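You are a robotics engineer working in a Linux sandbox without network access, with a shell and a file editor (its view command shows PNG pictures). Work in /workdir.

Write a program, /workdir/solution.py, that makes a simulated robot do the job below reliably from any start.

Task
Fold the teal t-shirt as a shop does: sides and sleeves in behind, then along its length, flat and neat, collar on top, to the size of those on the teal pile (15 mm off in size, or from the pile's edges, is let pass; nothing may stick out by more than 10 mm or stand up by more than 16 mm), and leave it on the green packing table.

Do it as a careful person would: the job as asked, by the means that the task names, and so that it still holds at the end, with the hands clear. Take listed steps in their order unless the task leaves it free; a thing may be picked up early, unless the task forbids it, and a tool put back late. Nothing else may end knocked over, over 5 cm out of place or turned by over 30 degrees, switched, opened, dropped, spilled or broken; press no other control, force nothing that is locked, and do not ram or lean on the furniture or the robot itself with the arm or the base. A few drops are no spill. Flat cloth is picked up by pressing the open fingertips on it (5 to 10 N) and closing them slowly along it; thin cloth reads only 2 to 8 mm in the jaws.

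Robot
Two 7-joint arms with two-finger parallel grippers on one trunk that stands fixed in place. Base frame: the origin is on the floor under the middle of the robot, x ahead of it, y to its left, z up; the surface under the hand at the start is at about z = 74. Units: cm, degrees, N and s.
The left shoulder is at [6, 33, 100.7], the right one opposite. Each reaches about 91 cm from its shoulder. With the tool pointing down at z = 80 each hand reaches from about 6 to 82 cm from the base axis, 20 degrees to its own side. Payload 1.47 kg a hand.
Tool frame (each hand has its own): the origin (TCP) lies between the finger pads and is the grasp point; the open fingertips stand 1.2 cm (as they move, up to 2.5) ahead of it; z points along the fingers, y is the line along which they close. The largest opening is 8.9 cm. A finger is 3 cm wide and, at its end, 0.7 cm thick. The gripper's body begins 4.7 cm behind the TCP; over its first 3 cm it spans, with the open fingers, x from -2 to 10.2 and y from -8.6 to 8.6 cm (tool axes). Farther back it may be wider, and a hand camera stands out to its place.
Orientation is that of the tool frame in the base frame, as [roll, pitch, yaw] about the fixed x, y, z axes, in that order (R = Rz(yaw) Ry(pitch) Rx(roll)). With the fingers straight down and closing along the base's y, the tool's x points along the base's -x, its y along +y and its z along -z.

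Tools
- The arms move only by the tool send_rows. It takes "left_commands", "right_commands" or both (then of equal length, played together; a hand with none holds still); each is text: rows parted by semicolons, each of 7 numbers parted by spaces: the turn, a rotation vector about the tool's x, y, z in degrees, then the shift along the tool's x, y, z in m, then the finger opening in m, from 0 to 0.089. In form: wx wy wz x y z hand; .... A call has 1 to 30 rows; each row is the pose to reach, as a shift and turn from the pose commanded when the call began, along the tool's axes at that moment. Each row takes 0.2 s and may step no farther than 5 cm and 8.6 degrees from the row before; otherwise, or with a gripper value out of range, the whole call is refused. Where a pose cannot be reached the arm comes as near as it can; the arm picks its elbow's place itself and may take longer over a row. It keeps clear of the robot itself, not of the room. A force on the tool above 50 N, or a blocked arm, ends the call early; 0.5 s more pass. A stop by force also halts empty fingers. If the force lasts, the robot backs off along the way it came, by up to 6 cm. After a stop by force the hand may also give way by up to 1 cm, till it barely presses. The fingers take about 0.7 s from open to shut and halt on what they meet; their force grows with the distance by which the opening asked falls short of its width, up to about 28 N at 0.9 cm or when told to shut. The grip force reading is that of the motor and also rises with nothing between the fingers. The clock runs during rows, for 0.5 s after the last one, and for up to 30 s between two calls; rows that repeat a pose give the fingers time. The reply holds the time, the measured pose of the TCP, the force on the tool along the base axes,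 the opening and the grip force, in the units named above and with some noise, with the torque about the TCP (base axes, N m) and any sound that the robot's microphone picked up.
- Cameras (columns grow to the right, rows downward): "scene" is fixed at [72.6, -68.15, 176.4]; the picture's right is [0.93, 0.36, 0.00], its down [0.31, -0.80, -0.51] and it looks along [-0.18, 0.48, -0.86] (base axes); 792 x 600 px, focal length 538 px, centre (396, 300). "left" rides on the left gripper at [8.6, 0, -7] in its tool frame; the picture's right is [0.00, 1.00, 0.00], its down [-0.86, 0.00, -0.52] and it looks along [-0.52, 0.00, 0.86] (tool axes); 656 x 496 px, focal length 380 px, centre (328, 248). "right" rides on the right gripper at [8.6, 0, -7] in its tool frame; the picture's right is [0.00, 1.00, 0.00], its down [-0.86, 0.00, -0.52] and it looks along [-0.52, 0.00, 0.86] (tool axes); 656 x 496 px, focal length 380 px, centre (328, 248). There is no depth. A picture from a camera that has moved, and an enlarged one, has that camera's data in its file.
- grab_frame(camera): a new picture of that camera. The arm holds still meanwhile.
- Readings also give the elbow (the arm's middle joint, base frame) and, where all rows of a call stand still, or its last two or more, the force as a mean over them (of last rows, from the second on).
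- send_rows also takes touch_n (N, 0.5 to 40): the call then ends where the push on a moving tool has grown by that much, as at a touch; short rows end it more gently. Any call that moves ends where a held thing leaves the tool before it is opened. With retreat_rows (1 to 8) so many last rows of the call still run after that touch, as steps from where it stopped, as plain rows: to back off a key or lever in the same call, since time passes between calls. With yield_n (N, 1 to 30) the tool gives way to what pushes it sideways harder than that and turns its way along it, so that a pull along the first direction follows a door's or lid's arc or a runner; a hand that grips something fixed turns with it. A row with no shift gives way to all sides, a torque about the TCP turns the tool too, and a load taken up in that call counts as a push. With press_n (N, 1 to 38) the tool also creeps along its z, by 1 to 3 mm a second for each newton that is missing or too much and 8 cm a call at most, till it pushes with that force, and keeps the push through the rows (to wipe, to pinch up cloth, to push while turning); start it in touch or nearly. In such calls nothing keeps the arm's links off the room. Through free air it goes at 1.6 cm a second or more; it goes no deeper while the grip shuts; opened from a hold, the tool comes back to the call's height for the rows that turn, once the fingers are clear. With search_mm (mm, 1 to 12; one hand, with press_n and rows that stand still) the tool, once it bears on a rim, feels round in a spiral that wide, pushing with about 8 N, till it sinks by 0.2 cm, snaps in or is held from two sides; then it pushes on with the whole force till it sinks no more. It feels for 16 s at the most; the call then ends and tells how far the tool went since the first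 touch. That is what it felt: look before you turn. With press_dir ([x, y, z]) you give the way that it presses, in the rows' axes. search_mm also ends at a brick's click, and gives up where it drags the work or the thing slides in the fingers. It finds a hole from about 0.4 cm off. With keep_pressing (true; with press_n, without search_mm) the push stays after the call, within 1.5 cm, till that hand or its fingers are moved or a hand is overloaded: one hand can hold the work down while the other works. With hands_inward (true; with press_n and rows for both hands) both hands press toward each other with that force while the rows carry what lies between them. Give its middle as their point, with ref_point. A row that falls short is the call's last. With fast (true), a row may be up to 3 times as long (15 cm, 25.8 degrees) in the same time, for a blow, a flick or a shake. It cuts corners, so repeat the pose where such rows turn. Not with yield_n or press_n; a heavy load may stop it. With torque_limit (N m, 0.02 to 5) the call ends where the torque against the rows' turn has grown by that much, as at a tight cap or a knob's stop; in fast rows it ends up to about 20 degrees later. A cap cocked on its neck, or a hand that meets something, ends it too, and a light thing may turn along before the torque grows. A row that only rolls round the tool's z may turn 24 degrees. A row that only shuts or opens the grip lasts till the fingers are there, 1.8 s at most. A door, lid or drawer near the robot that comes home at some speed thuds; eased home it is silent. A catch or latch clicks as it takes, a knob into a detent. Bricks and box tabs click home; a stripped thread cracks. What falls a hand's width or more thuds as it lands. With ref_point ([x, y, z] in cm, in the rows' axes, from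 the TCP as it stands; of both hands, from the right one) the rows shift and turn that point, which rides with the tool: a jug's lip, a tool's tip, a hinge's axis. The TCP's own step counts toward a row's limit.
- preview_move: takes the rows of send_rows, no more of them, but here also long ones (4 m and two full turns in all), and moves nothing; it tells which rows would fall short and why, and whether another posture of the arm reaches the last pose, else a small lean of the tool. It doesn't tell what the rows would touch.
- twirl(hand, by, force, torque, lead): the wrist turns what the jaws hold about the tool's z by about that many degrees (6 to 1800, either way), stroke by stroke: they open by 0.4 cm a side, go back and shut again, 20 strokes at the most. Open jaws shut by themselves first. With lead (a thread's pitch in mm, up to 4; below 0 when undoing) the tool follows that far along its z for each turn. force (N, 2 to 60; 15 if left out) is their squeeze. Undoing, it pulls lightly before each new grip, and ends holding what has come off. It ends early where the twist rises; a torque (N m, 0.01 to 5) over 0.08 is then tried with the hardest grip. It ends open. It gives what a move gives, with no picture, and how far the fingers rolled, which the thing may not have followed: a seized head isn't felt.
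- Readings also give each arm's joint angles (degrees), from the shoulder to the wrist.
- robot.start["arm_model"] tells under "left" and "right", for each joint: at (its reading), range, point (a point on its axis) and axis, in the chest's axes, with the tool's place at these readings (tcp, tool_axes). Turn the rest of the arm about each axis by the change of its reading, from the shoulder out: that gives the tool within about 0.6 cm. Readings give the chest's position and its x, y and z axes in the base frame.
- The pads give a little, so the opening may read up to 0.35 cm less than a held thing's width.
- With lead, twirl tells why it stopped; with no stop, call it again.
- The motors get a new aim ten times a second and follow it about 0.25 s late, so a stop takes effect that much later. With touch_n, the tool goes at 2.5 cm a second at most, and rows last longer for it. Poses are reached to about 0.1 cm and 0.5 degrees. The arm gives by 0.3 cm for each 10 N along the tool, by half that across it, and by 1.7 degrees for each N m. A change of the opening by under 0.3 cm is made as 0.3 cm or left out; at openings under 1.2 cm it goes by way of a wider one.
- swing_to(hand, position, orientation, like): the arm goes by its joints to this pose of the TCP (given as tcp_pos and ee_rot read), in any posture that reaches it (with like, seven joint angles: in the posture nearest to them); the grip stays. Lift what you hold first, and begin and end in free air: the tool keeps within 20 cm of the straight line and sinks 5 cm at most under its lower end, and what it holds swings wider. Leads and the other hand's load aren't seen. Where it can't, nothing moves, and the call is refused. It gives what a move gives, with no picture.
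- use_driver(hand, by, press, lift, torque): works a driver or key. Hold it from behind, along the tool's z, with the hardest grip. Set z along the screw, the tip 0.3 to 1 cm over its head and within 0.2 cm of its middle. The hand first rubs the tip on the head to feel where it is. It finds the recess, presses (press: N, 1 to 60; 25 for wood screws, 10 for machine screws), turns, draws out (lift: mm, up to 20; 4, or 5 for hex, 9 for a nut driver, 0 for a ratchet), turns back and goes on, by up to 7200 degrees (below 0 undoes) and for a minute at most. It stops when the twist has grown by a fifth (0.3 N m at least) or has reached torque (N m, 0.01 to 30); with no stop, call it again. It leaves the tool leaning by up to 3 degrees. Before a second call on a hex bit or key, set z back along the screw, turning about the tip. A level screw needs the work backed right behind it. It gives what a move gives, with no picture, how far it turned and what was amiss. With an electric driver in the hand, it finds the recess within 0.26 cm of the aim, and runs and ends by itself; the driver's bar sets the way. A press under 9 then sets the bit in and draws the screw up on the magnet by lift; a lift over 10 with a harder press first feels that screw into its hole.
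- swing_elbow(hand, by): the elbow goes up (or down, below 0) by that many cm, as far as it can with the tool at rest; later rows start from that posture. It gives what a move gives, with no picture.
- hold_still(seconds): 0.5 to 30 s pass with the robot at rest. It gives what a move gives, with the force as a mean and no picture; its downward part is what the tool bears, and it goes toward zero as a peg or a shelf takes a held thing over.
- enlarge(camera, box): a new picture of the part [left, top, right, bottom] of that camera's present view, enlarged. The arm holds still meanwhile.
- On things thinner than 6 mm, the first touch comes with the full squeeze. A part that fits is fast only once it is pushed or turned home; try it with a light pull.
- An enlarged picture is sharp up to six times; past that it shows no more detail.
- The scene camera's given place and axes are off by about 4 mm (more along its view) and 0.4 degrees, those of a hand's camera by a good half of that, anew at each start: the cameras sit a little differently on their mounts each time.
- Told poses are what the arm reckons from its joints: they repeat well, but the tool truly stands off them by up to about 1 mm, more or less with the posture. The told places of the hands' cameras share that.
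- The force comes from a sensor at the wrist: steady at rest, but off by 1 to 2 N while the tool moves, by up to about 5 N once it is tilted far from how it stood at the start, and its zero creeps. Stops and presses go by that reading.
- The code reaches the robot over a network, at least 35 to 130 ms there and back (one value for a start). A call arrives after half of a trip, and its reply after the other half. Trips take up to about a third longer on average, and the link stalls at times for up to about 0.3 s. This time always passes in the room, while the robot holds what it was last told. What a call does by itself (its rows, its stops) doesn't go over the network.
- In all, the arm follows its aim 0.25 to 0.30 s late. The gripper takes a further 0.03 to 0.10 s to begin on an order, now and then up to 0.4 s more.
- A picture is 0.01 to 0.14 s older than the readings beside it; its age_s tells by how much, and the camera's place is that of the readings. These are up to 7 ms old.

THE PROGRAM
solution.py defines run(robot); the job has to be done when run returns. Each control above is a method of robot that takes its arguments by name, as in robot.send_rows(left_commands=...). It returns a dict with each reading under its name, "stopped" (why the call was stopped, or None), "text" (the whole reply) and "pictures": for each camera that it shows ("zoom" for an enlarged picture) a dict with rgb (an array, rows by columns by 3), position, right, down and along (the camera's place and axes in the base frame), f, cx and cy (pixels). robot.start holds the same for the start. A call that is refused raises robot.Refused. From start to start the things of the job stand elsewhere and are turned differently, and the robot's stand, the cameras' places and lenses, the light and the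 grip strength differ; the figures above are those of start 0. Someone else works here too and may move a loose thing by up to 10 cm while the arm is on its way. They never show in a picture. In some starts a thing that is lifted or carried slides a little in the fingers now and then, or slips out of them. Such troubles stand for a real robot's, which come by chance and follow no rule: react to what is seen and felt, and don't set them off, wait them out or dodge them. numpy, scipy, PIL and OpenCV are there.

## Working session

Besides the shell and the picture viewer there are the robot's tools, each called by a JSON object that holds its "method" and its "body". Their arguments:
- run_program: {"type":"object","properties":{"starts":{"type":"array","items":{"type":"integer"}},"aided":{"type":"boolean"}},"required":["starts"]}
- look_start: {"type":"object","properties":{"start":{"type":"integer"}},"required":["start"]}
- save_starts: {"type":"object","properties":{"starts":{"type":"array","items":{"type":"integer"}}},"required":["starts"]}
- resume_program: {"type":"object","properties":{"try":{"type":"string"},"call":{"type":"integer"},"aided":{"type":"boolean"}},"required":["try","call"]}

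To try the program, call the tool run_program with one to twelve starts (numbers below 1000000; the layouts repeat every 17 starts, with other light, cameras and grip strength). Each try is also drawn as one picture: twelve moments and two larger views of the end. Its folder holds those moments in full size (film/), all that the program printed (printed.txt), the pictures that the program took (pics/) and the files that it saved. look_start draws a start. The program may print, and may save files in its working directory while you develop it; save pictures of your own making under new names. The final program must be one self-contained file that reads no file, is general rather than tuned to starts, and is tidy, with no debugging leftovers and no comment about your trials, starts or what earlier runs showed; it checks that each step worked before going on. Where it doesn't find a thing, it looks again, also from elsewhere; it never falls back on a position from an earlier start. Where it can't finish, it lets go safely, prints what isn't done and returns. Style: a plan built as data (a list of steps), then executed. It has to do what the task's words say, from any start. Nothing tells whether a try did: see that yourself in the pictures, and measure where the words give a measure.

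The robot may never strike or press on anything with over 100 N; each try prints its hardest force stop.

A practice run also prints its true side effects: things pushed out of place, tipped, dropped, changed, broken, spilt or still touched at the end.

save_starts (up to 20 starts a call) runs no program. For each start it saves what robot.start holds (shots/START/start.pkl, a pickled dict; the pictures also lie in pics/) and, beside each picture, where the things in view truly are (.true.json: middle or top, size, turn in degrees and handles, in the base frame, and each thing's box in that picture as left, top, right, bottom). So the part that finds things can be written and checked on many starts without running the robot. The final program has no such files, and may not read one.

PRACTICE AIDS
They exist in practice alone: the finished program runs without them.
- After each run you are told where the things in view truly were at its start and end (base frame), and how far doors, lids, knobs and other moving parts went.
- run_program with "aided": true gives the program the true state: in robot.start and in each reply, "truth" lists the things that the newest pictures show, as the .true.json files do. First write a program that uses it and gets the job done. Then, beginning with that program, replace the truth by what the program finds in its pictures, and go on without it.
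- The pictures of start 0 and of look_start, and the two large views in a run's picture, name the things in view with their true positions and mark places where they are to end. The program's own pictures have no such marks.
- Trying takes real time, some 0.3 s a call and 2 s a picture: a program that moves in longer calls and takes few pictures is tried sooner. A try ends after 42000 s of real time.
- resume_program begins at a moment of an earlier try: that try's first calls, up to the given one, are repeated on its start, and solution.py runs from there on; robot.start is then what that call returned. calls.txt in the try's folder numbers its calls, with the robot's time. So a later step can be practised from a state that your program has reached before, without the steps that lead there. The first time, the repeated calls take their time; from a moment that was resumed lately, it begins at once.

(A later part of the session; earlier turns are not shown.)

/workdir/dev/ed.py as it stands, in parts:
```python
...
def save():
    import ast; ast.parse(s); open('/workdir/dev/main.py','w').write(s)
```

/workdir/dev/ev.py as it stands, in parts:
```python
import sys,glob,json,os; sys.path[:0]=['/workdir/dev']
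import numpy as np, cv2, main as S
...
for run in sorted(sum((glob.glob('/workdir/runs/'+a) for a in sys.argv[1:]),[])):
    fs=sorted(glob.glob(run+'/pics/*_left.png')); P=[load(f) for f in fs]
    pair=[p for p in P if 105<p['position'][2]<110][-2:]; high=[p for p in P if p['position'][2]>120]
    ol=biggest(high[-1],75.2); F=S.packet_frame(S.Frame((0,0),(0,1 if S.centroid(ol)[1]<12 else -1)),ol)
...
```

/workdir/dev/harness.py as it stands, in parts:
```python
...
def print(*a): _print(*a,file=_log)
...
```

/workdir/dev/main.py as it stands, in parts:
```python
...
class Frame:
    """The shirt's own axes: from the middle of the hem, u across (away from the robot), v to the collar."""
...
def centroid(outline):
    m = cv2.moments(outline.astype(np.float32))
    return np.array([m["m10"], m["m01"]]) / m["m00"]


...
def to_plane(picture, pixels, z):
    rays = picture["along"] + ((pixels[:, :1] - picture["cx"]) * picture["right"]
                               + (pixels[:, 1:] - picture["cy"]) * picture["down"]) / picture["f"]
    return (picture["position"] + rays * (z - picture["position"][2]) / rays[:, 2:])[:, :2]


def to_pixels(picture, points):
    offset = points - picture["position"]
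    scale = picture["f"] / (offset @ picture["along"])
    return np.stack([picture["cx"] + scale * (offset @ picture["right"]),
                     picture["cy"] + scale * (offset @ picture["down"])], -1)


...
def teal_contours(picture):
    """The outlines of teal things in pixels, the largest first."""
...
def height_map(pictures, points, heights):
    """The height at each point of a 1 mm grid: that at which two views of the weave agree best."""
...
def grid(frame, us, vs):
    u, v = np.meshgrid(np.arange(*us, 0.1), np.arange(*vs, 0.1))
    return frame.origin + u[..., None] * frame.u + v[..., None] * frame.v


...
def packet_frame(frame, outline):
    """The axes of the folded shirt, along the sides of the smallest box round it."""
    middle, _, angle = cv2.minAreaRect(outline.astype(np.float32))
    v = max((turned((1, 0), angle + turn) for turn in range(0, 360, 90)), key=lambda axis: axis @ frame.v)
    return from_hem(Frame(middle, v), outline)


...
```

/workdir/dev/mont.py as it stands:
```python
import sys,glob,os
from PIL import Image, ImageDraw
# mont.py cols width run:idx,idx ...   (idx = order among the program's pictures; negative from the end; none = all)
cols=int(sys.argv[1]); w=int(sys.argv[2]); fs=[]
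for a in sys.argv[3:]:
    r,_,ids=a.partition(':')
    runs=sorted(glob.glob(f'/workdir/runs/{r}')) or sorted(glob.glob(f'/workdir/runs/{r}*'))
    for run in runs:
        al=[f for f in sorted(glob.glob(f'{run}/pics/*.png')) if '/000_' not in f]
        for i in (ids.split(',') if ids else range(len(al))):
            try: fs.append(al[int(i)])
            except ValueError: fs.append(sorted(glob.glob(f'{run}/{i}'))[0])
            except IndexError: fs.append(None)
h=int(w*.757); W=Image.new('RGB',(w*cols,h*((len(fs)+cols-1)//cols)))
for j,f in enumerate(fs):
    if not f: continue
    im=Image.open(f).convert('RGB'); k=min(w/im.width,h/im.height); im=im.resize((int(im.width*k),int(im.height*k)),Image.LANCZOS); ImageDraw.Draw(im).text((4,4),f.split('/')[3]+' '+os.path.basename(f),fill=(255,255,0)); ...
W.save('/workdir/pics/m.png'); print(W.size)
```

View /workdir/runs/034_start2003/film.png

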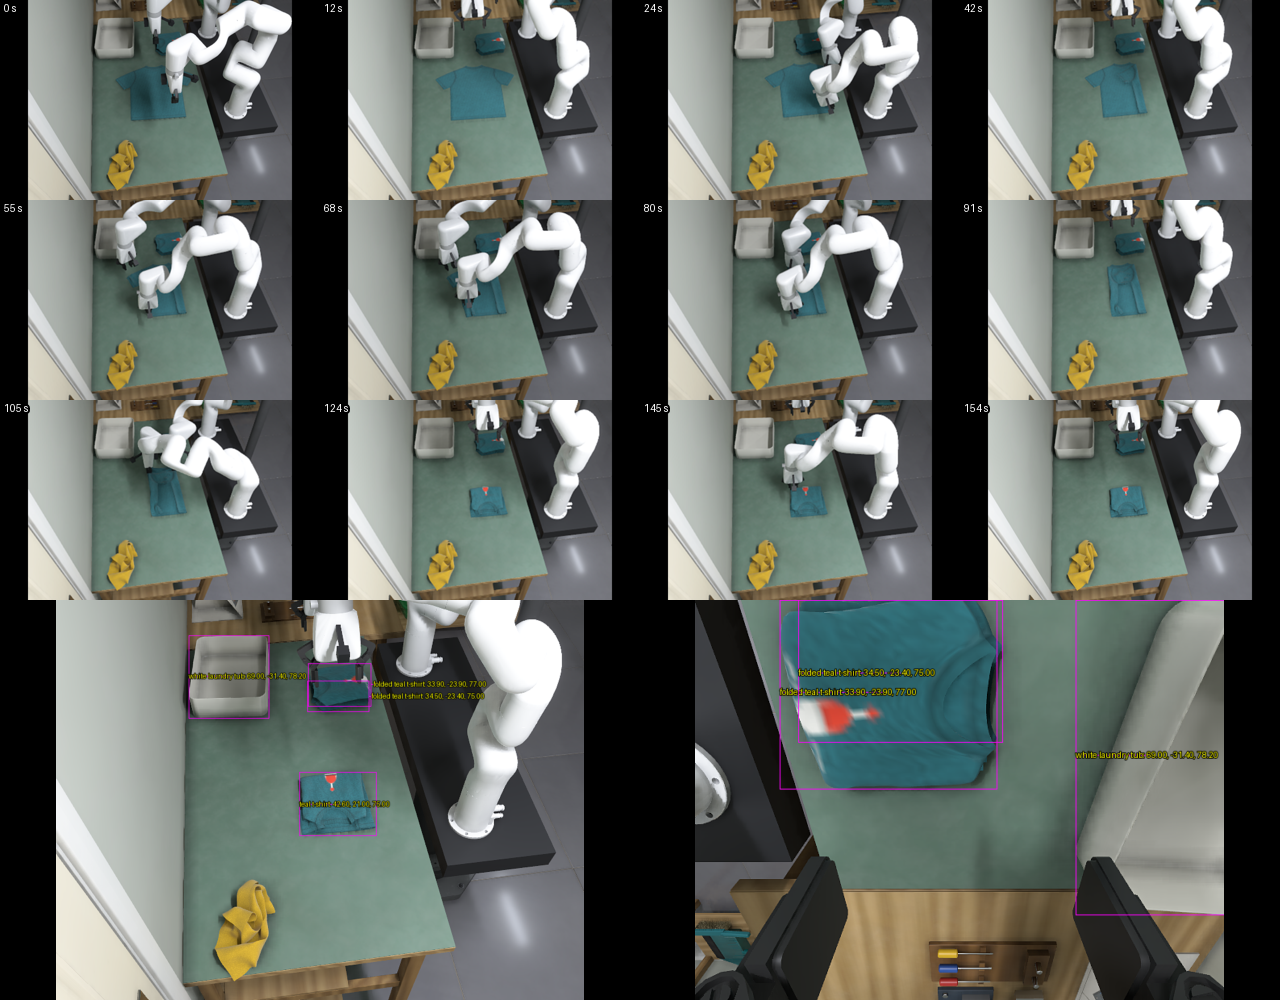

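```bash
cd /workdir && python3 dev/mont.py 3 520 034_start2003:7,8,9,10,11,12,13,14,15,16 && sed -n 345,362p solution.py
```

```text
(1560, 1572)


def local_shift(picture, outline, grip):
    """How far the edge near a grip lies from the known outline in a close picture; None if it does not fit."""
    contours = teal_contours(picture)
    if not contours:
        return None
    pixels = np.vstack(contours)
    seen = to_plane(picture, pixels[in_clear_view(picture, pixels, grip.style.opening)], grip.top - 0.1)
    seen = seen[np.linalg.norm(seen - grip.edge, axis=1) < 5.5][::4]
    if len(seen) < 40:
        return None
    tree, shift = cKDTree(outline), np.zeros(2)
    for _ in range(30):
        miss, nearest = tree.query(seen - shift)
        shift = (seen - outline[nearest])[miss <= np.percentile(miss, 90)].mean(0)
    return shift if np.median(miss) < 0.3 and np.linalg.norm(shift) < 1.5 else None
```

View /workdir/pics/m.png

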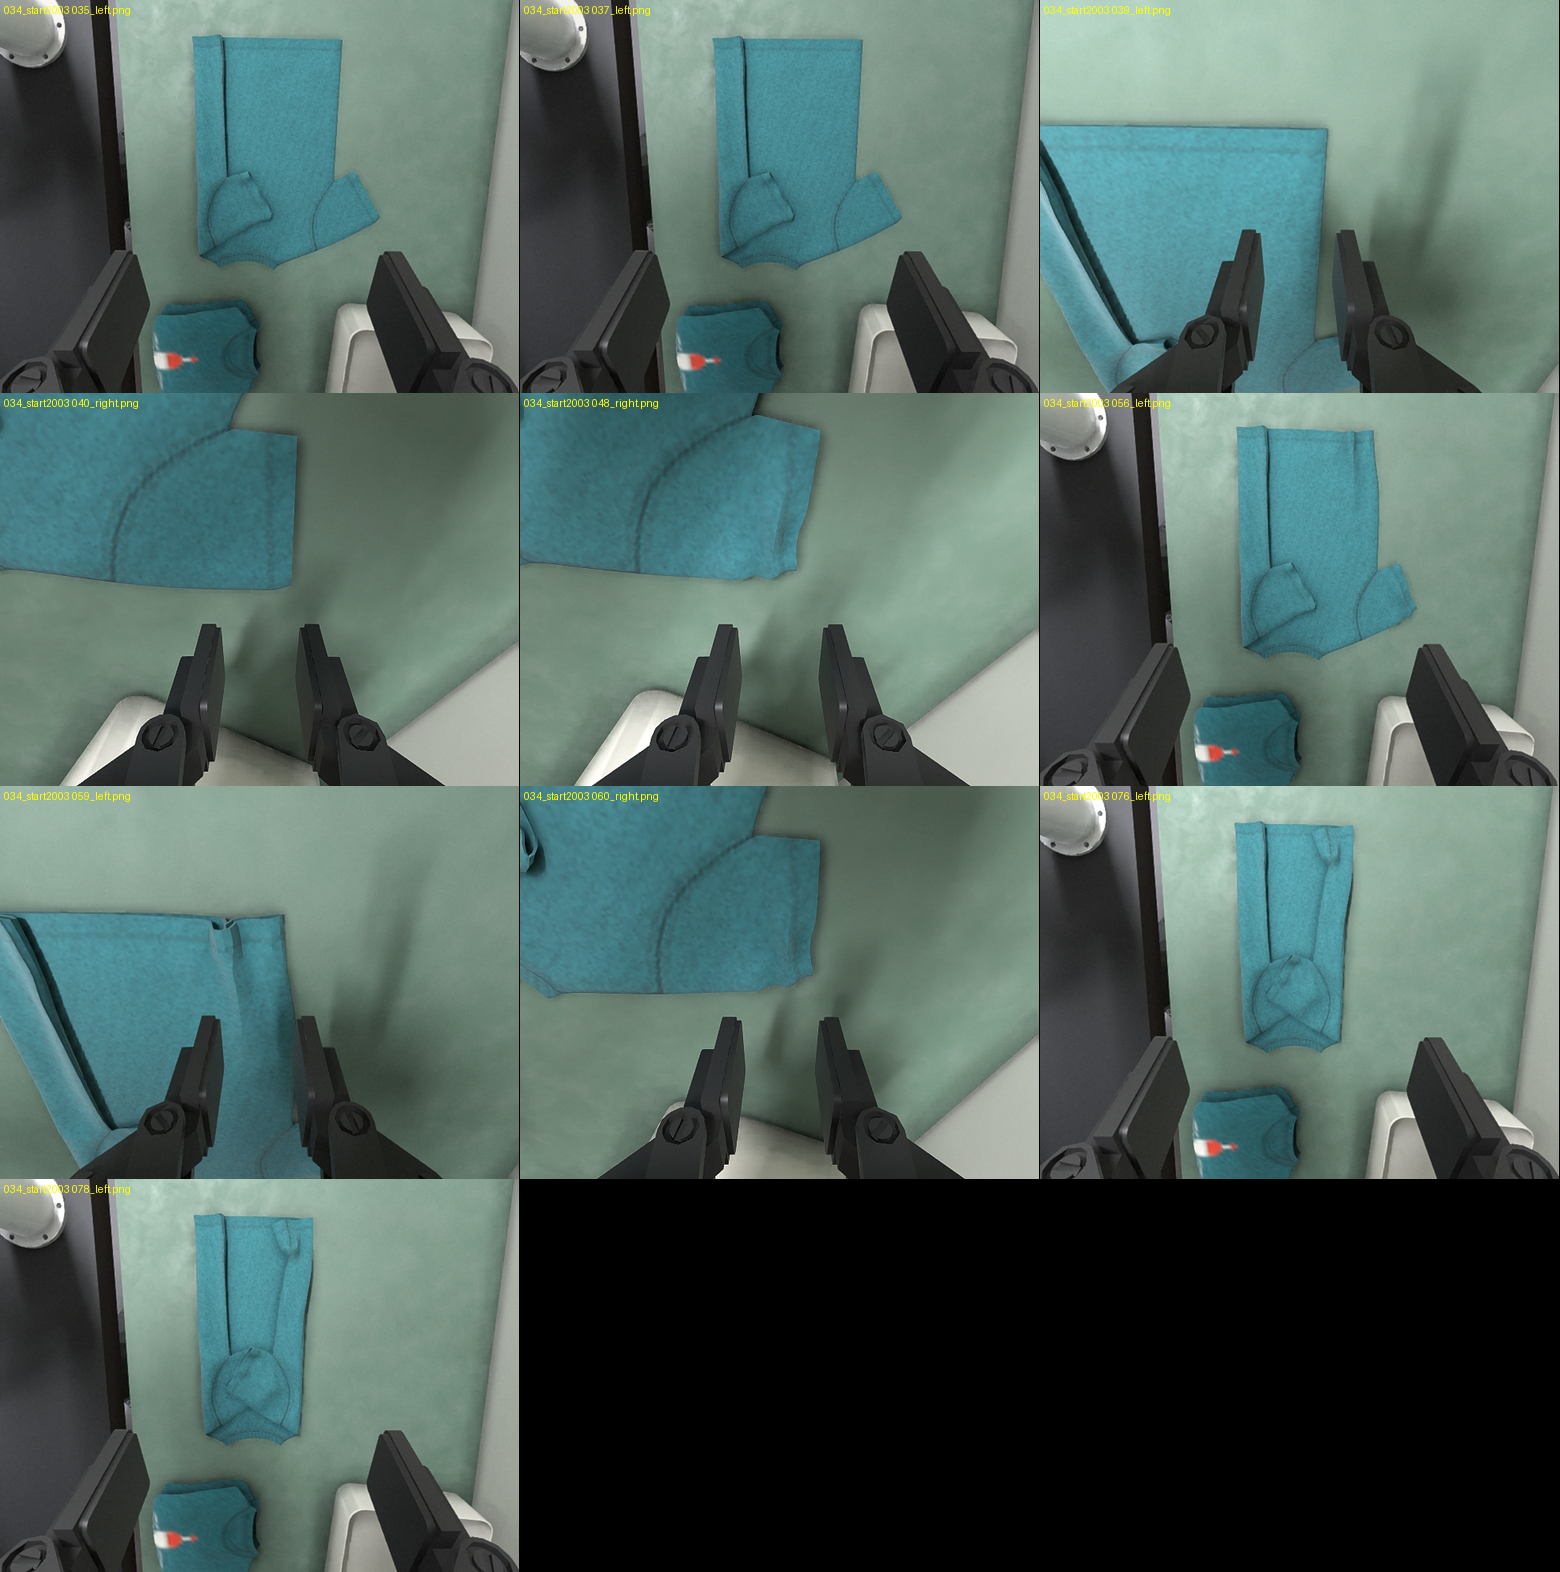

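```bash
cd /workdir && cat > dev/hm.py <<'E'
import sys,glob,json,os; sys.path[:0]=['/workdir/dev']
import numpy as np, cv2, main as S
from PIL import Image
def load(f):
    p={k:np.array(v) if isinstance(v,list) else v for k,v in json.load(open(f[:-4]+'.json')).items()}; p['rgb']=np.array(Image.open(f).convert('RGB')); return p
def biggest(p,z):
    os_=[S.to_plane(p,c,z) for c in S.teal_contours(p)]; return min(os_,key=lambda o:np.linalg.norm(S.centroid(o)-(41.5,12)))
cols=[]
for run in sorted(sum((glob.glob('/workdir/runs/'+a) for a in sys.argv[1:]),[])):
    fs=sorted(glob.glob(run+'/pics/*_left.png')); P=[load(f) for f in fs]
    pair=[p for p in P if 105<p['position'][2]<110][-2:]; high=[p for p in P if p['position'][2]>120]
    ol=biggest(high[-1],75.2); F=S.packet_frame(S.Frame((0,0),(0,1 if S.centroid(ol)[1]<12 else -1)),ol)
    G=S.grid(F,(-11.5,11.5),(-3,22)); H=S.height_map(pair,G,np.arange(73.,79.6,.1))
    c=cv2.applyColorMap(np.clip((np.nan_to_num(H,nan=73)-74)/5*255,0,255).astype(np.uint8),cv2.COLORMAP_TURBO)[...,::-1].copy(); c[np.isnan(H)]=0
    ims=[cv2.remap(p['rgb'],(S.to_pixels(p,np.dstack([G,np.full(G.shape[:2],75.4)]))-.5).astype(np.float32),None,cv2.INTER_CUBIC) for p in pair]
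    cv2.putText(c,os.path.basename(run),(3,12),0,.45,(255,255,255),1)
    cols.append(cv2.resize(np.vstack([c,*ims]),None,fx=1.5,fy=1.5))
Image.fromarray(np.hstack(cols)).save('/workdir/pics/hm.png')
E
python3 dev/hm.py '034_start2002' '034_start2004' '034_start2012' '034_start2006'; for r in runs/034*; do echo $r $(wc -l < $r/calls.txt) $(ls $r/pics/*.png | wc -l); done; python3 dev/mont.py 5 330 034_start2009
```

```text
runs/034_start2001 79 24
runs/034_start2002 79 24
runs/034_start2003 95 28
runs/034_start2004 79 24
runs/034_start2005 79 24
runs/034_start2006 79 24
runs/034_start2007 79 24
runs/034_start2008 79 24
runs/034_start2009 87 25
runs/034_start2010 79 24
runs/034_start2011 79 24
runs/034_start2012 79 24
(1650, 1245)
```

View /workdir/pics/hm.png

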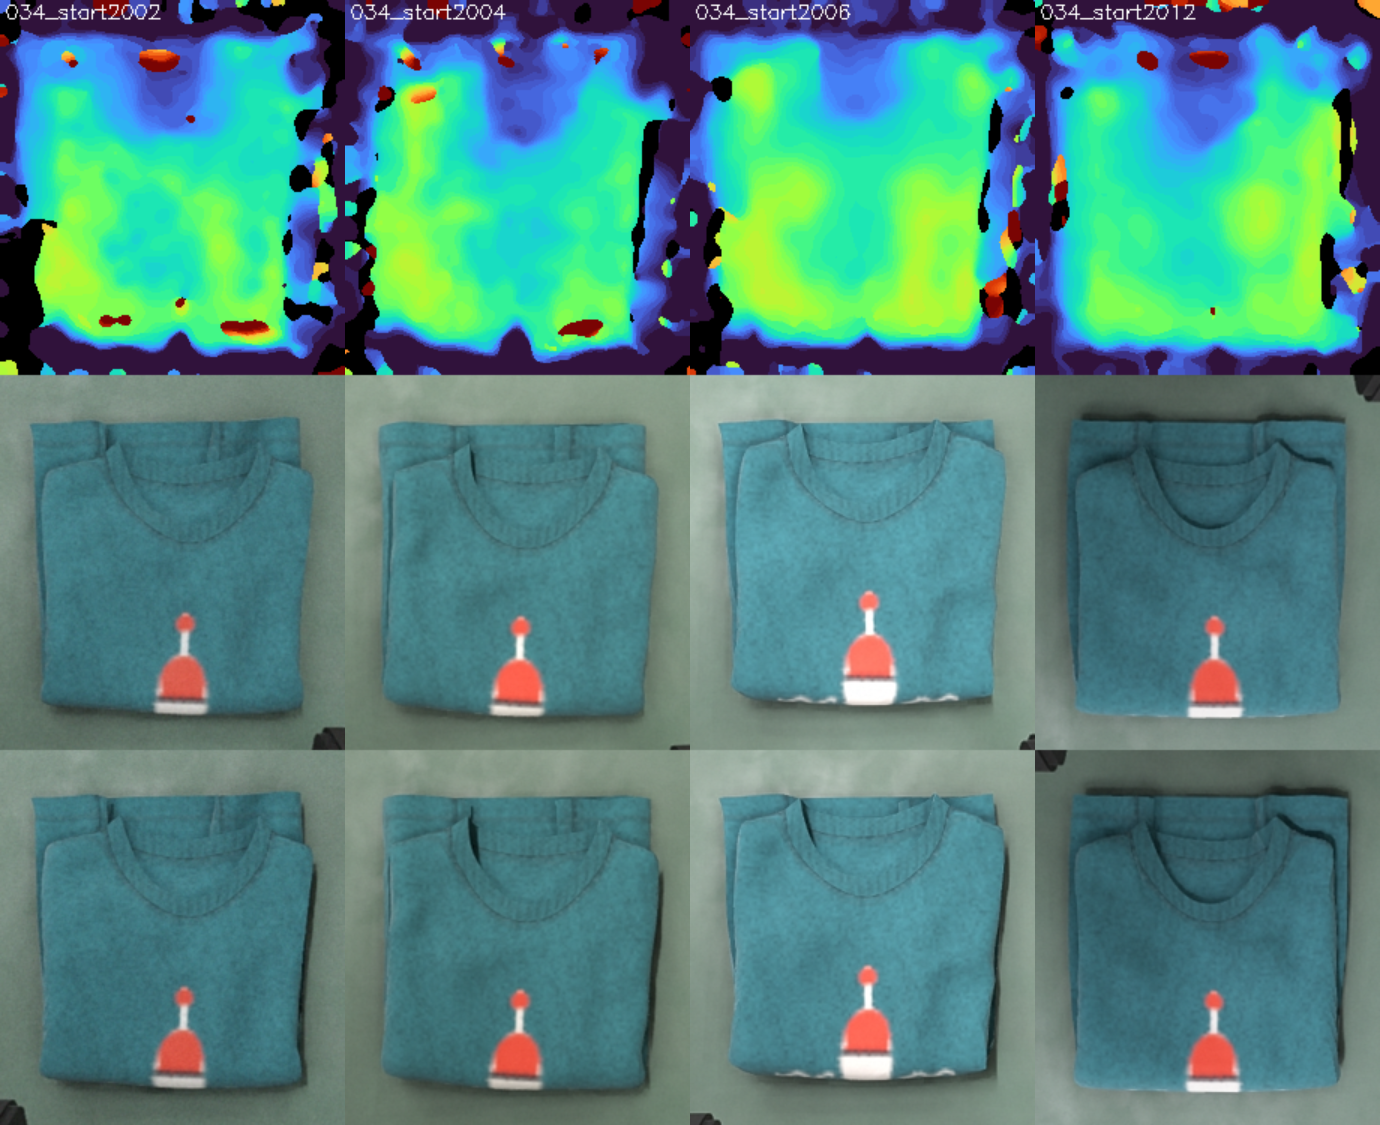

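View /workdir/pics/m.png

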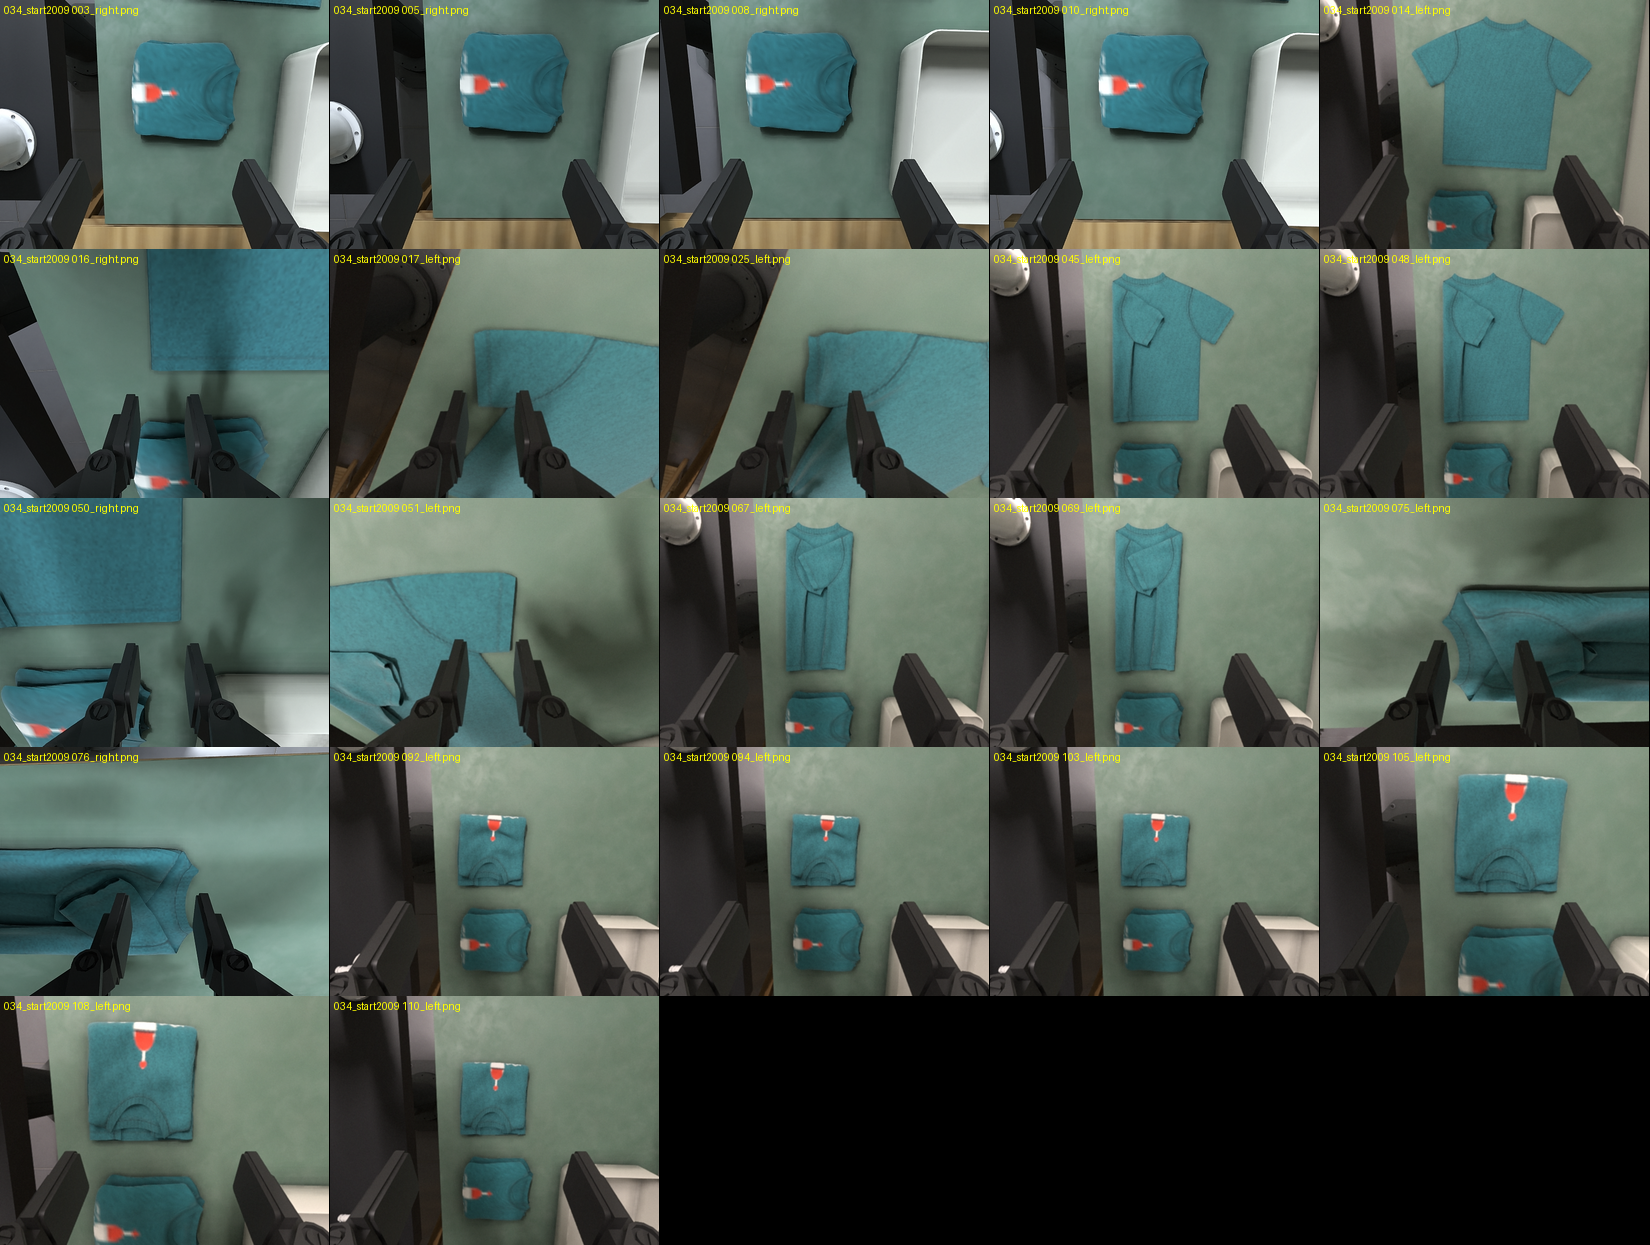

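```bash
cd /workdir && cat dev/lat.py; cat dev/ed.py; cat dev/mk.sh; cat dev/e20.py; cat dev/harness.py 2>/dev/null; ls dev; python3 dev/ev.py '034_*' -w
```

```text
import sys,re,glob,pickle,numpy as np
sys.path[:0]=['/workdir/dev']; import main as S
for r in sorted(glob.glob('/workdir/runs/'+sys.argv[1])):
    L=open(r+'/log.txt').read()
    def last(tag):
        m=list(re.finditer(tag+r' t=.*\n\s+l (\[.*?\]).*\n\s+r (\[.*?\])',L))[-1]; return np.array([eval(m[1]),eval(m[2])])[:,:2]
    a,b=last('take<fold_length'),last('carry<fold')
    sh=re.findall(r'shift \[(.*?)\]',L)[-2:]
    ps,o,v,t0=pickle.load(open(r+'/survey_strip.pkl','rb')); ps,o2,v2,t=pickle.load(open(r+'/survey_pre.pkl','rb'))
    c=np.array(t0['corners'])[:,:2]; F=S.Frame(o2,v2); lc=F.local(c); lc=lc[np.lexsort((lc[:,0],lc[:,1]>15))]
    lp=F.local(np.array(t['corners'])[:,:2]); lp=lp[np.lexsort((lp[:,0],lp[:,1]>10))]
    print(r[-11:],'N+' if v2[1]>0 else 'N-','grip u',F.local(a)[:,0].round(1),'end u',F.local(b)[:,0].round(1),'shift',sh,'\n     strip corners u',lc[:,0].round(1),'neck u',F.local(t0['neck'][:2])[0].round(1),'->',F.local(t['neck'][:2])[0].round(1),'packet corners',lp.round(1).tolist())
s=open('/workdir/dev/main.py').read()
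def rep(a,b):
    global s
    assert s.count(a)==1,(s.count(a),a)
    s=s.replace(a,b)
def between(a,b,new):
    global s
    i=s.index(a); j=s.index(b,i); s=s[:i]+new+s[j:]
def save():
    import ast; ast.parse(s); open('/workdir/dev/main.py','w').write(s)
cd /workdir; cat dev/main.py dev/harness.py dev/$1.py > solution.py; python3 -c "import ast;ast.parse(open('solution.py').read())"; date
def run(robot):
    k=_layout(robot); print('layout',k); no=lambda j:None
    PLAN.insert(3,Step('s',_strip,no)); PLAN.insert(6,Step('e',_end,no))
    _run(_Spy(robot))


# ======== development harness
import time as _time
_log=open('log.txt','w',buffering=1)
_print=print
def print(*a): _print(*a,file=_log)
class _Spy:
    def __init__(s,r): s._r=r; s.start=r.start; s.Refused=r.Refused; s.t0=_time.time(); s.n=0; s.truth=None
    def __getattr__(s,name):
        f=getattr(s._r,name)
        def call(**kw):
            import sys
            fr=sys._getframe(1); names=[]
            while fr and len(names)<6:
                n=fr.f_code.co_name
                if n not in('play','move','must_move','<dictcomp>','<listcomp>','picture','swing') and not n.startswith('<'): names.append(n)
                fr=fr.f_back
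            L=f(**kw); s.n+=1
            for x in L.get('truth',[]) or []:
                if isinstance(x,dict) and x.get('name')=='teal t-shirt': s.truth=x
            if name in('send_rows','swing_to'):
                hs=[h for h in HANDS if h+'_commands' in kw or kw.get('hand')==h]
                print(f"#{s.n} {names[0]}<{names[1]} t={L['clock']} real={_time.time()-s.t0:.0f} {'STOP '+str(L['stopped']) if L['stopped'] else ''}")
                for h in hs: print('    ',h[0],L[h+'_tcp_pos'],[round(v) for v in L[h+'_ee_rot']],'F',L[h+'_wrist_force'],'gap',L[h+'_finger_gap'],'gf',L[h+'_gripper_force'],'q',[round(v) for v in L[h+'_joint angles']])
            else: print(f"#{s.n} {name} {kw.get('camera')} {names[:2]}")
            return L
        return call
_K=[[47.84,36.03],[42.07,41.42],[45.19,46.75],[45.2,40.83],[46.4,47.56],[46.39,45.24],[42.18,33.79],[36.34,28.6],[42.27,32.56],[38.84,36.62],[36.55,28.51],[45.0,28.76],[46.74,46.5],[42.87,41.54],[37.2,27.53],[46.27,44.27],[46.23,44.38]]
def _layout(robot): return int(np.argmin(np.linalg.norm(np.array(_K)-robot.start['left_tcp_pos'][:2],axis=1)))
def _variant(n):
    f='/workdir/dev/counter'; k=int(open(f).read()); open(f,'w').write(str(k+1)); return k%n
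_ls=local_shift
def local_shift(p,o,g):
    s=_ls(p,o,g); print('  shift',None if s is None else np.round(s,2),'edge',np.round(g.edge,1)); return s
_so=Job.shirt_outline
def _so2(self,place,areas,z):
    o=_so(self,place,areas,z)
    if self.frame is not None:
        L=self.frame.local(o); f=lambda v,s:round(float((L[np.abs(L[:,1]-v)<.3,0]*s).max()),1) if (np.abs(L[:,1]-v)<.3).any() else None
        vs=(1.5,5,10,15,20,25,30,33,36)
        print('OUT near',[f(v,-1) for v in vs],'far',[f(v,1) for v in vs],'v',np.round([L[:,1].min(),L[:,1].max()],1),'area',round(area(o)))
    t=self.arms.robot.truth
    if t: print('TRUTH',{k:t[k] for k in('top_z','own_corners','neck','corners')})
    return o
Job.shirt_outline=_so2
def _survey(job,v,height,tag):
    job.park_right(); c=job.frame.at((0,v)); ps=[job.view('left',c+(dx,-3),height) for dx in (-4,4)]
    import pickle; pickle.dump((ps,job.frame.origin,job.frame.v,job.arms.robot.truth),open(f'survey_{tag}.pkl','wb'))
    t=job.arms.robot.truth
    if t: print('TRUTH',tag,{k:t[k] for k in('top_z','own_corners','neck','corners')})
def _strip(job): _survey(job,20+(3 if job.frame.v[1]<0 else 3)*job.frame.v[1],48,'strip')
def _end(job): _survey(job,9.5,34,'end')
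_run=run

def _resume(robot,origin,v):
    job=Job(_Spy(robot)); job.frame=Frame(origin,v); job.half_width=8.55; job.half_hem=15.; job.length=39.7; job.pile_size=(17.5,19.); job.pile_edge=-14
    return job
def _back_to_back(job,vv):
    x,y=job.frame.at((7,vv))
    job.arms.rise()
    job.arms.swing("left", (x + 4, y, 94), down(0), [np.interp(y, list(LEFT_ELBOW_OUT), j) for j in zip(*LEFT_ELBOW_OUT.values())])
    job.arms.must_move({"right": Pose(np.array([*job.frame.at((-9,vv)), 92]), down(180), 3.)})
_rl=Job.release
def _rl2(self,grips,ends,beds):
    for h in grips: self.arms.picture(h)
    t=self.arms.robot.truth
    if t: print('HELD',[self.arms.gap(h) for h in HANDS],'neck',t['neck'],'mid',t['centre'])
    _rl(self,grips,ends,beds)
Job.release=_rl2

_P=[[72.6, -68.15, 176.4], [71.53, -84.72, 158.29], [70.62, -76.86, 168.33], [56.84, -82.77, 164.96], [60.91, 106.63, 152.89], [-30.28, 72.41, 152.92], [58.94, -89.49, 155.04], [26.64, 73.51, 186.66], [-30.22, 79.97, 201.9], [37.66, 101.46, 160.47], [37.69, 108.08, 151.79], [68.62, -92.79, 155.13], [55.54, -93.61, 148.93], [66.78, 138.42, 167.0], [41.27, -87.35, 159.36], [7.56, -86.06, 149.88], [68.18, -75.29, 170.74]]
def _first(robot): return np.linalg.norm(np.array(robot.start['pictures']['scene']['position'])-_P[_layout(robot)])<.02
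counter
e1.py
e10.py
e11.py
e12.py
e13.py
e14.py
e15.py
e16.py
e17.py
e18.py
e19.py
e2.py
e20.py
e3.py
e4.py
e5.py
e6.py
e7.py
e8.py
e9.py
ed.py
ev.py
fold.py
fold2.py
harness.py
hm.py
kin.py
lat.py
lib.py
log.sh
main.py
main_v1.py
main_v2.py
main_v3.py
main_v4.py
main_v5.py
mk.sh
mont.py
pick.py
see.py
show.py
sol_034.py
stereo.py
sum.sh
util.py
034_start2001 body 17.6x18.8 box 18.6x19.2 out 0.7 median 2.1 up 0.6
034_start2002 body 17.5x19.3 box 18.9x19.7 out 0.9 median 1.8 up 2.4
034_start2003 body 18.7x19.3 box 20.0x19.6 out 0.7 median 1.6 up 0.8
034_start2004 body 17.8x19.3 box 18.6x19.7 out 0.6 median 1.8 up 2.8
034_start2005 body 17.6x18.6 box 18.7x18.9 out 0.8 median 2.2 up 0.6
034_start2006 body 17.6x18.3 box 19.0x18.7 out 0.7 median 2.0 up 0.7
034_start2007 body 17.6x18.9 box 18.6x19.4 out 0.7 median 1.8 up 0.8
034_start2008 body 17.8x18.7 box 18.7x19.0 out 0.6 median 1.8 up 0.6
034_start2009 body 17.6x18.9 box 18.0x19.4 out 0.3 median 2.2 up 0.7
034_start2010 body 17.8x18.9 box 19.1x19.2 out 0.8 median 2.1 up 0.9
034_start2011 body 18.2x19.7 box 18.9x20.1 out 0.5 median 2.4 up 0.8
034_start2012 body 18.3x19.6 box 18.8x19.9 out 0.4 median 1.9 up 3.0
```

View /workdir/pics/end.png

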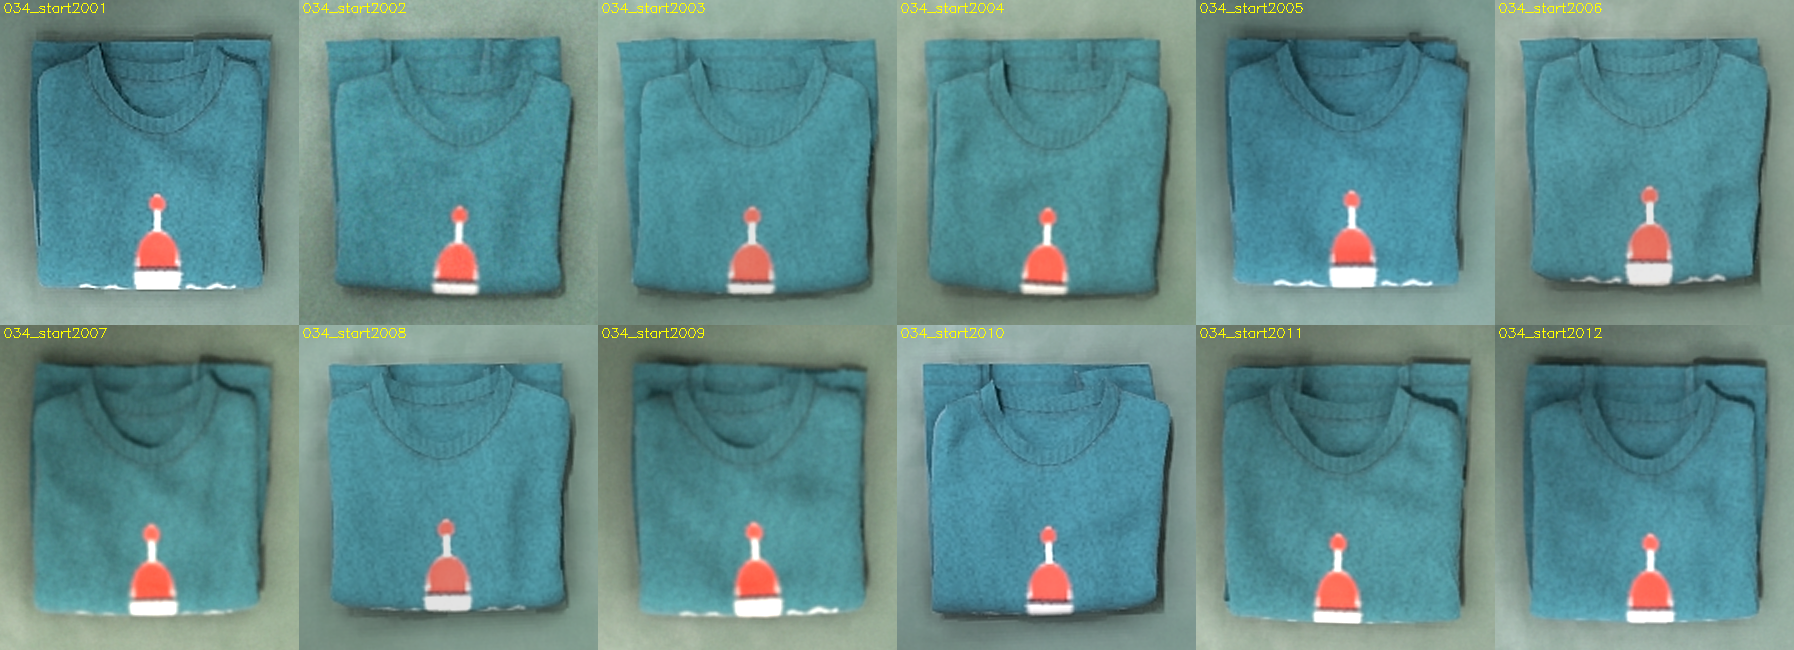

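```bash
cd /workdir && cat dev/sum.sh; bash dev/sum.sh '033*' | cut -c1-260; grep -h "TRUTH end" runs/033*/log.txt | cut -c1-330; cat shots/0/pics/*scene*.true.json | python3 -c "
import json,sys
t=json.load(sys.stdin)
for x in (t if isinstance(t,list) else t.get('things',t)): print(x)"
```

```text
for r in /workdir/runs/$1; do python3 - $r <<'P'
import sys,re,pickle,glob,os,numpy as np
r=sys.argv[1]; L=open(r+'/log.txt').read()
out=re.findall(r'OUT near (\[.*?\]) far (\[.*?\])',L); held=re.findall(r'HELD (\[.*?\])',L)
w=''
if len(out)>3:
    a,b=map(eval,out[3]); w=[round(x+y,1) for x,y in zip(a,b) if x and y][::2]
e=''
for f in sorted(glob.glob(r+'/survey_end*.pkl')):
    ps,o,v,t=pickle.load(open(f,'rb'))
    if t: e+=f" neck-hem {(np.array(t['neck'][:2])-np.mean(t['own_corners'][:2],0)[:2])@v:.1f} top {t['top_z']}"
print(os.path.basename(r),open(r+'/printed.txt').read().strip().replace('\n',' ')[:150],'| w',w,'| held',' '.join(held).replace(', ','/'),'| pinches',L.count('pinch<take')//2,'|',e,' '.join(re.findall(r'(?:STOP|Stopped|NOTE|shift None|Looking|The shirt meas).*',L))[:300])
P
done
033_start0  | w [17.2, 17.3, 17.6, 17.8, 17.6] | held [0.48/0.48] [0.48/0.36] [0.72/0.72] | pinches 3 |  neck-hem 2.1 top 76.9 The shirt measures 17.7 x 19.3 cm; it sticks out by 0.7 cm at most.
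033_start10  | w [17.9, 17.9, 17.6, 17.1, 16.8] | held [0.34/0.49] [0.34/0.23] [0.65/0.53] | pinches 3 |  neck-hem 2.0 top 76.7 The shirt measures 18.6 x 18.8 cm; it sticks out by 0.2 cm at most.
033_start103  | w [17.4, 17.5, 17.3, 17.1, 16.6] | held [0.32/0.38] [0.28/0.49] [0.66/0.66] | pinches 3 |  neck-hem 2.1 top 77.0 The shirt measures 18.1 x 19.1 cm; it sticks out by 0.4 cm at most.
033_start104  | w [17.2, 17.2, 17.5, 17.5, 17.5] | held [0.36/0.4] [0.4/0.4] [0.44/0.76] | pinches 3 |  neck-hem 2.6 top 76.6 Looking again: a part of the shirt stands up. The shirt measures 17.5 x 19.5 cm; it sticks out by 0.7 cm at most.
033_start109  | w [17.0, 17.5, 17.6, 17.3, 17.2] | held [0.39/0.39] [0.39/0.39] [0.73/0.6] | pinches 4 |  neck-hem 2.1 top 76.6 The shirt measures 17.8 x 19.1 cm; it sticks out by 0.3 cm at most.
033_start111  | w [17.1, 17.3, 17.5, 17.3, 16.9] | held [0.4/0.4] [0.44/0.32] [0.64/0.64] | pinches 3 |  neck-hem 2.2 top 76.6 The shirt measures 17.5 x 19.2 cm; it sticks out by 0.4 cm at most.
033_start113  | w [17.0, 17.1, 17.1, 16.9, 16.7] | held [0.31/0.36] [0.31/0.36] [0.36/0.47] | pinches 3 |  neck-hem 2.3 top 76.9 The shirt measures 18.0 x 19.2 cm; it sticks out by 0.3 cm at most.
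033_start115  | w [17.2, 17.3, 17.4, 17.2, 16.8] | held [0.45/0.35] [0.38/0.35] [0.53/0.73] | pinches 3 |  neck-hem 2.0 top 76.6 The shirt measures 17.8 x 19.0 cm; it sticks out by 0.4 cm at most.
033_start12  | w [17.7, 17.6, 17.7, 17.6, 17.7] | held [0.35/0.32] [0.4/0.35] [0.64/0.64] | pinches 3 |  neck-hem 2.3 top 76.9 The shirt measures 18.3 x 18.9 cm; it sticks out by 0.3 cm at most.
033_start16  | w [17.3, 17.5, 17.5, 17.4, 17.6] | held [0.53/0.53] [0.4/0.49] [0.63/0.59] | pinches 3 |  neck-hem 2.0 top 76.7 The shirt measures 17.7 x 19.1 cm; it sticks out by 0.7 cm at most.
033_start4  | w [16.8, 17.2, 17.2, 17.2, 17.3] | held [0.37/0.37] [0.39/0.44] [0.64/0.6] | pinches 3 |  neck-hem 1.4 top 76.7 The shirt measures 17.5 x 18.9 cm; it sticks out by 0.3 cm at most.
033_start6  | w [17.0, 17.4, 17.5, 17.5, 17.4] | held [0.49/0.41] [0.49/0.49] [0.64/0.55] | pinches 3 |  neck-hem 1.1 top 76.7 The shirt measures 17.5 x 18.4 cm; it sticks out by 0.4 cm at most.
TRUTH end {'top_z': 76.9, 'own_corners': [[37.1, 31.6, 75.2], [44.8, 30.4, 75.4], [37.7, 22.9, 74.8], [46.1, 21.7, 75.5]], 'neck': [41.9, 28.9, 74.6], 'corners': [[32.5, 31.5, 75.0], [32.8, 12.6, 74.8], [49.8, 12.3, 76.4], [50.6, 30.8, 74.5]]}
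TRUTH end {'top_z': 76.7, 'own_corners': [[45.3, -6.9, 75.1], [36.6, -7.0, 75.5], [45.4, 3.3, 75.4], [36.9, 1.8, 74.9]], 'neck': [41.7, -5.0, 74.6], 'corners': [[32.6, 12.0, 74.7], [32.3, -7.1, 75.2], [50.9, -7.2, 74.9], [49.9, 11.4, 74.4]]}
TRUTH end {'top_z': 77.0, 'own_corners': [[44.8, -7.7, 75.1], [36.3, -7.3, 75.5], [45.4, 1.8, 75.5], [36.6, 3.3, 75.0]], 'neck': [41.3, -5.4, 74.6], 'corners': [[32.0, -7.2, 75.3], [50.4, -7.8, 75.0], [50.1, 11.0, 75.6], [33.0, 11.6, 74.6]]}
TRUTH end {'top_z': 76.6, 'own_corners': [[36.8, 31.6, 75.2], [44.3, 30.7, 75.5], [37.4, 22.5, 75.0], [46.0, 21.3, 75.5]], 'neck': [41.5, 28.6, 74.6], 'corners': [[32.2, 31.5, 75.0], [32.9, 12.5, 75.7], [50.0, 12.1, 74.4], [50.3, 31.2, 74.2]]}
TRUTH end {'top_z': 76.6, 'own_corners': [[44.1, -8.0, 75.7], [36.2, -7.9, 75.3], [44.7, 1.8, 75.5], [35.8, 0.5, 75.0]], 'neck': [41.4, -5.9, 74.6], 'corners': [[31.8, -7.6, 75.0], [49.6, -8.3, 74.2], [50.0, 10.6, 75.1], [32.9, 11.0, 74.8]]}
TRUTH end {'top_z': 76.6, 'own_corners': [[37.5, 31.6, 75.2], [45.3, 30.7, 75.4], [41.1, 21.6, 74.4], [46.0, 21.2, 75.3]], 'neck': [42.0, 28.9, 74.6], 'corners': [[32.7, 13.2, 76.0], [49.7, 11.7, 74.6], [50.8, 30.7, 74.2], [32.9, 31.7, 75.1]]}
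TRUTH end {'top_z': 76.9, 'own_corners': [[45.0, -7.7, 75.1], [36.8, -7.6, 75.2], [45.7, 2.3, 75.4], [36.8, 1.4, 74.8]], 'neck': [41.7, -5.3, 74.6], 'corners': [[32.9, 10.9, 74.9], [32.2, -8.0, 75.1], [50.7, -7.8, 74.9], [49.9, 11.3, 76.0]]}
TRUTH end {'top_z': 76.6, 'own_corners': [[37.0, 31.9, 75.2], [45.2, 31.3, 75.6], [37.4, 23.3, 74.9], [46.4, 21.7, 75.3]], 'neck': [42.0, 29.6, 74.6], 'corners': [[32.5, 31.8, 75.1], [33.0, 13.6, 76.0], [50.1, 12.5, 74.6], [50.8, 31.6, 75.2]]}
TRUTH end {'top_z': 76.9, 'own_corners': [[45.0, -6.8, 75.7], [36.7, -7.1, 75.3], [45.7, 2.7, 75.5], [37.1, 1.8, 74.8]], 'neck': [41.1, -4.7, 74.6], 'corners': [[32.8, 11.3, 75.9], [32.3, -7.3, 75.3], [50.3, -6.9, 75.1], [50.5, 10.5, 74.9]]}
TRUTH end {'top_z': 76.7, 'own_corners': [[44.6, -6.8, 75.5], [36.1, -7.4, 75.4], [45.7, 2.5, 75.5], [37.3, 0.1, 74.7]], 'neck': [41.2, -5.1, 74.6], 'corners': [[32.9, 11.3, 75.8], [31.6, -7.4, 75.0], [50.0, -7.4, 75.2], [49.9, 11.5, 75.0]]}
TRUTH end {'top_z': 76.7, 'own_corners': [[35.8, 31.8, 75.6], [43.1, 32.2, 75.5], [38.4, 23.1, 74.5], [45.2, 23.1, 75.3]], 'neck': [39.8, 30.6, 74.6], 'corners': [[31.3, 31.5, 74.2], [33.5, 12.8, 75.2], [50.4, 14.7, 75.1], [48.5, 33.1, 74.2]]}
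TRUTH end {'top_z': 76.7, 'own_corners': [[44.7, -7.1, 75.1], [37.7, -6.9, 75.0], [45.7, 1.4, 75.6], [37.5, 0.4, 74.9]], 'neck': [41.4, -5.9, 74.6], 'corners': [[32.6, 10.8, 74.4], [32.1, -6.9, 74.6], [50.2, -7.1, 74.2], [50.6, 10.5, 75.2]]}
{'name': 'green packing table', 'top': [52.5, 8.0, 74.0], 'size': [118.0, 62.5], 'yaw': 90.0}
{'name': 'teal t-shirt', 'centre': [47.7, 12.5, 74.2], 'corners': [[23.9, 4.4, 74.3], [69.8, 0.5, 74.3], [64.4, 31.7, 74.3], [34.4, 34.2, 74.2]], 'top_z': 74.8, 'own_corners': [[34.4, 34.2, 74.2], [64.4, 31.7, 74.3], [69.8, 0.5, 74.3], [23.9, 4.4, 74.3]], 'lies_open': 1.0, 'neck': [46.1, -5.4, 74.2], 'box': [315, 141, 508, 284]}
{'name': 'folded teal t-shirt', 'centre': [37.1, -25.9, 77.0], 'size': [18.0, 19.9, 2.0], 'yaw': -77.0, 'tilt': 0, 'foot_top_z': [76.0, 78.1], 'box': [257, 290, 359, 370]}
{'name': 'folded teal t-shirt', 'centre': [37.5, -25.0, 75.0], 'size': [18.0, 19.9, 2.0], 'yaw': -80.0, 'tilt': 0, 'foot_top_z': [73.7, 76.2], 'box': [294, 300, 363, 373]}
{'name': 'yellow polishing cloth', 'centre': [68.5, 55.1, 76.3], 'corners': [[63.1, 49.6, 74.5], [67.0, 45.3, 76.6], [77.2, 60.9, 74.4], [73.0, 68.9, 73.7]], 'top_z': 80.4, 'own_corners': [[65.3, 56.3, 74.7], [66.2, 48.7, 74.1], [70.3, 59.1, 78.3], [73.0, 68.9, 73.7]], 'lies_open': 0.22, 'box': [521, 91, 582, 140]}
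```

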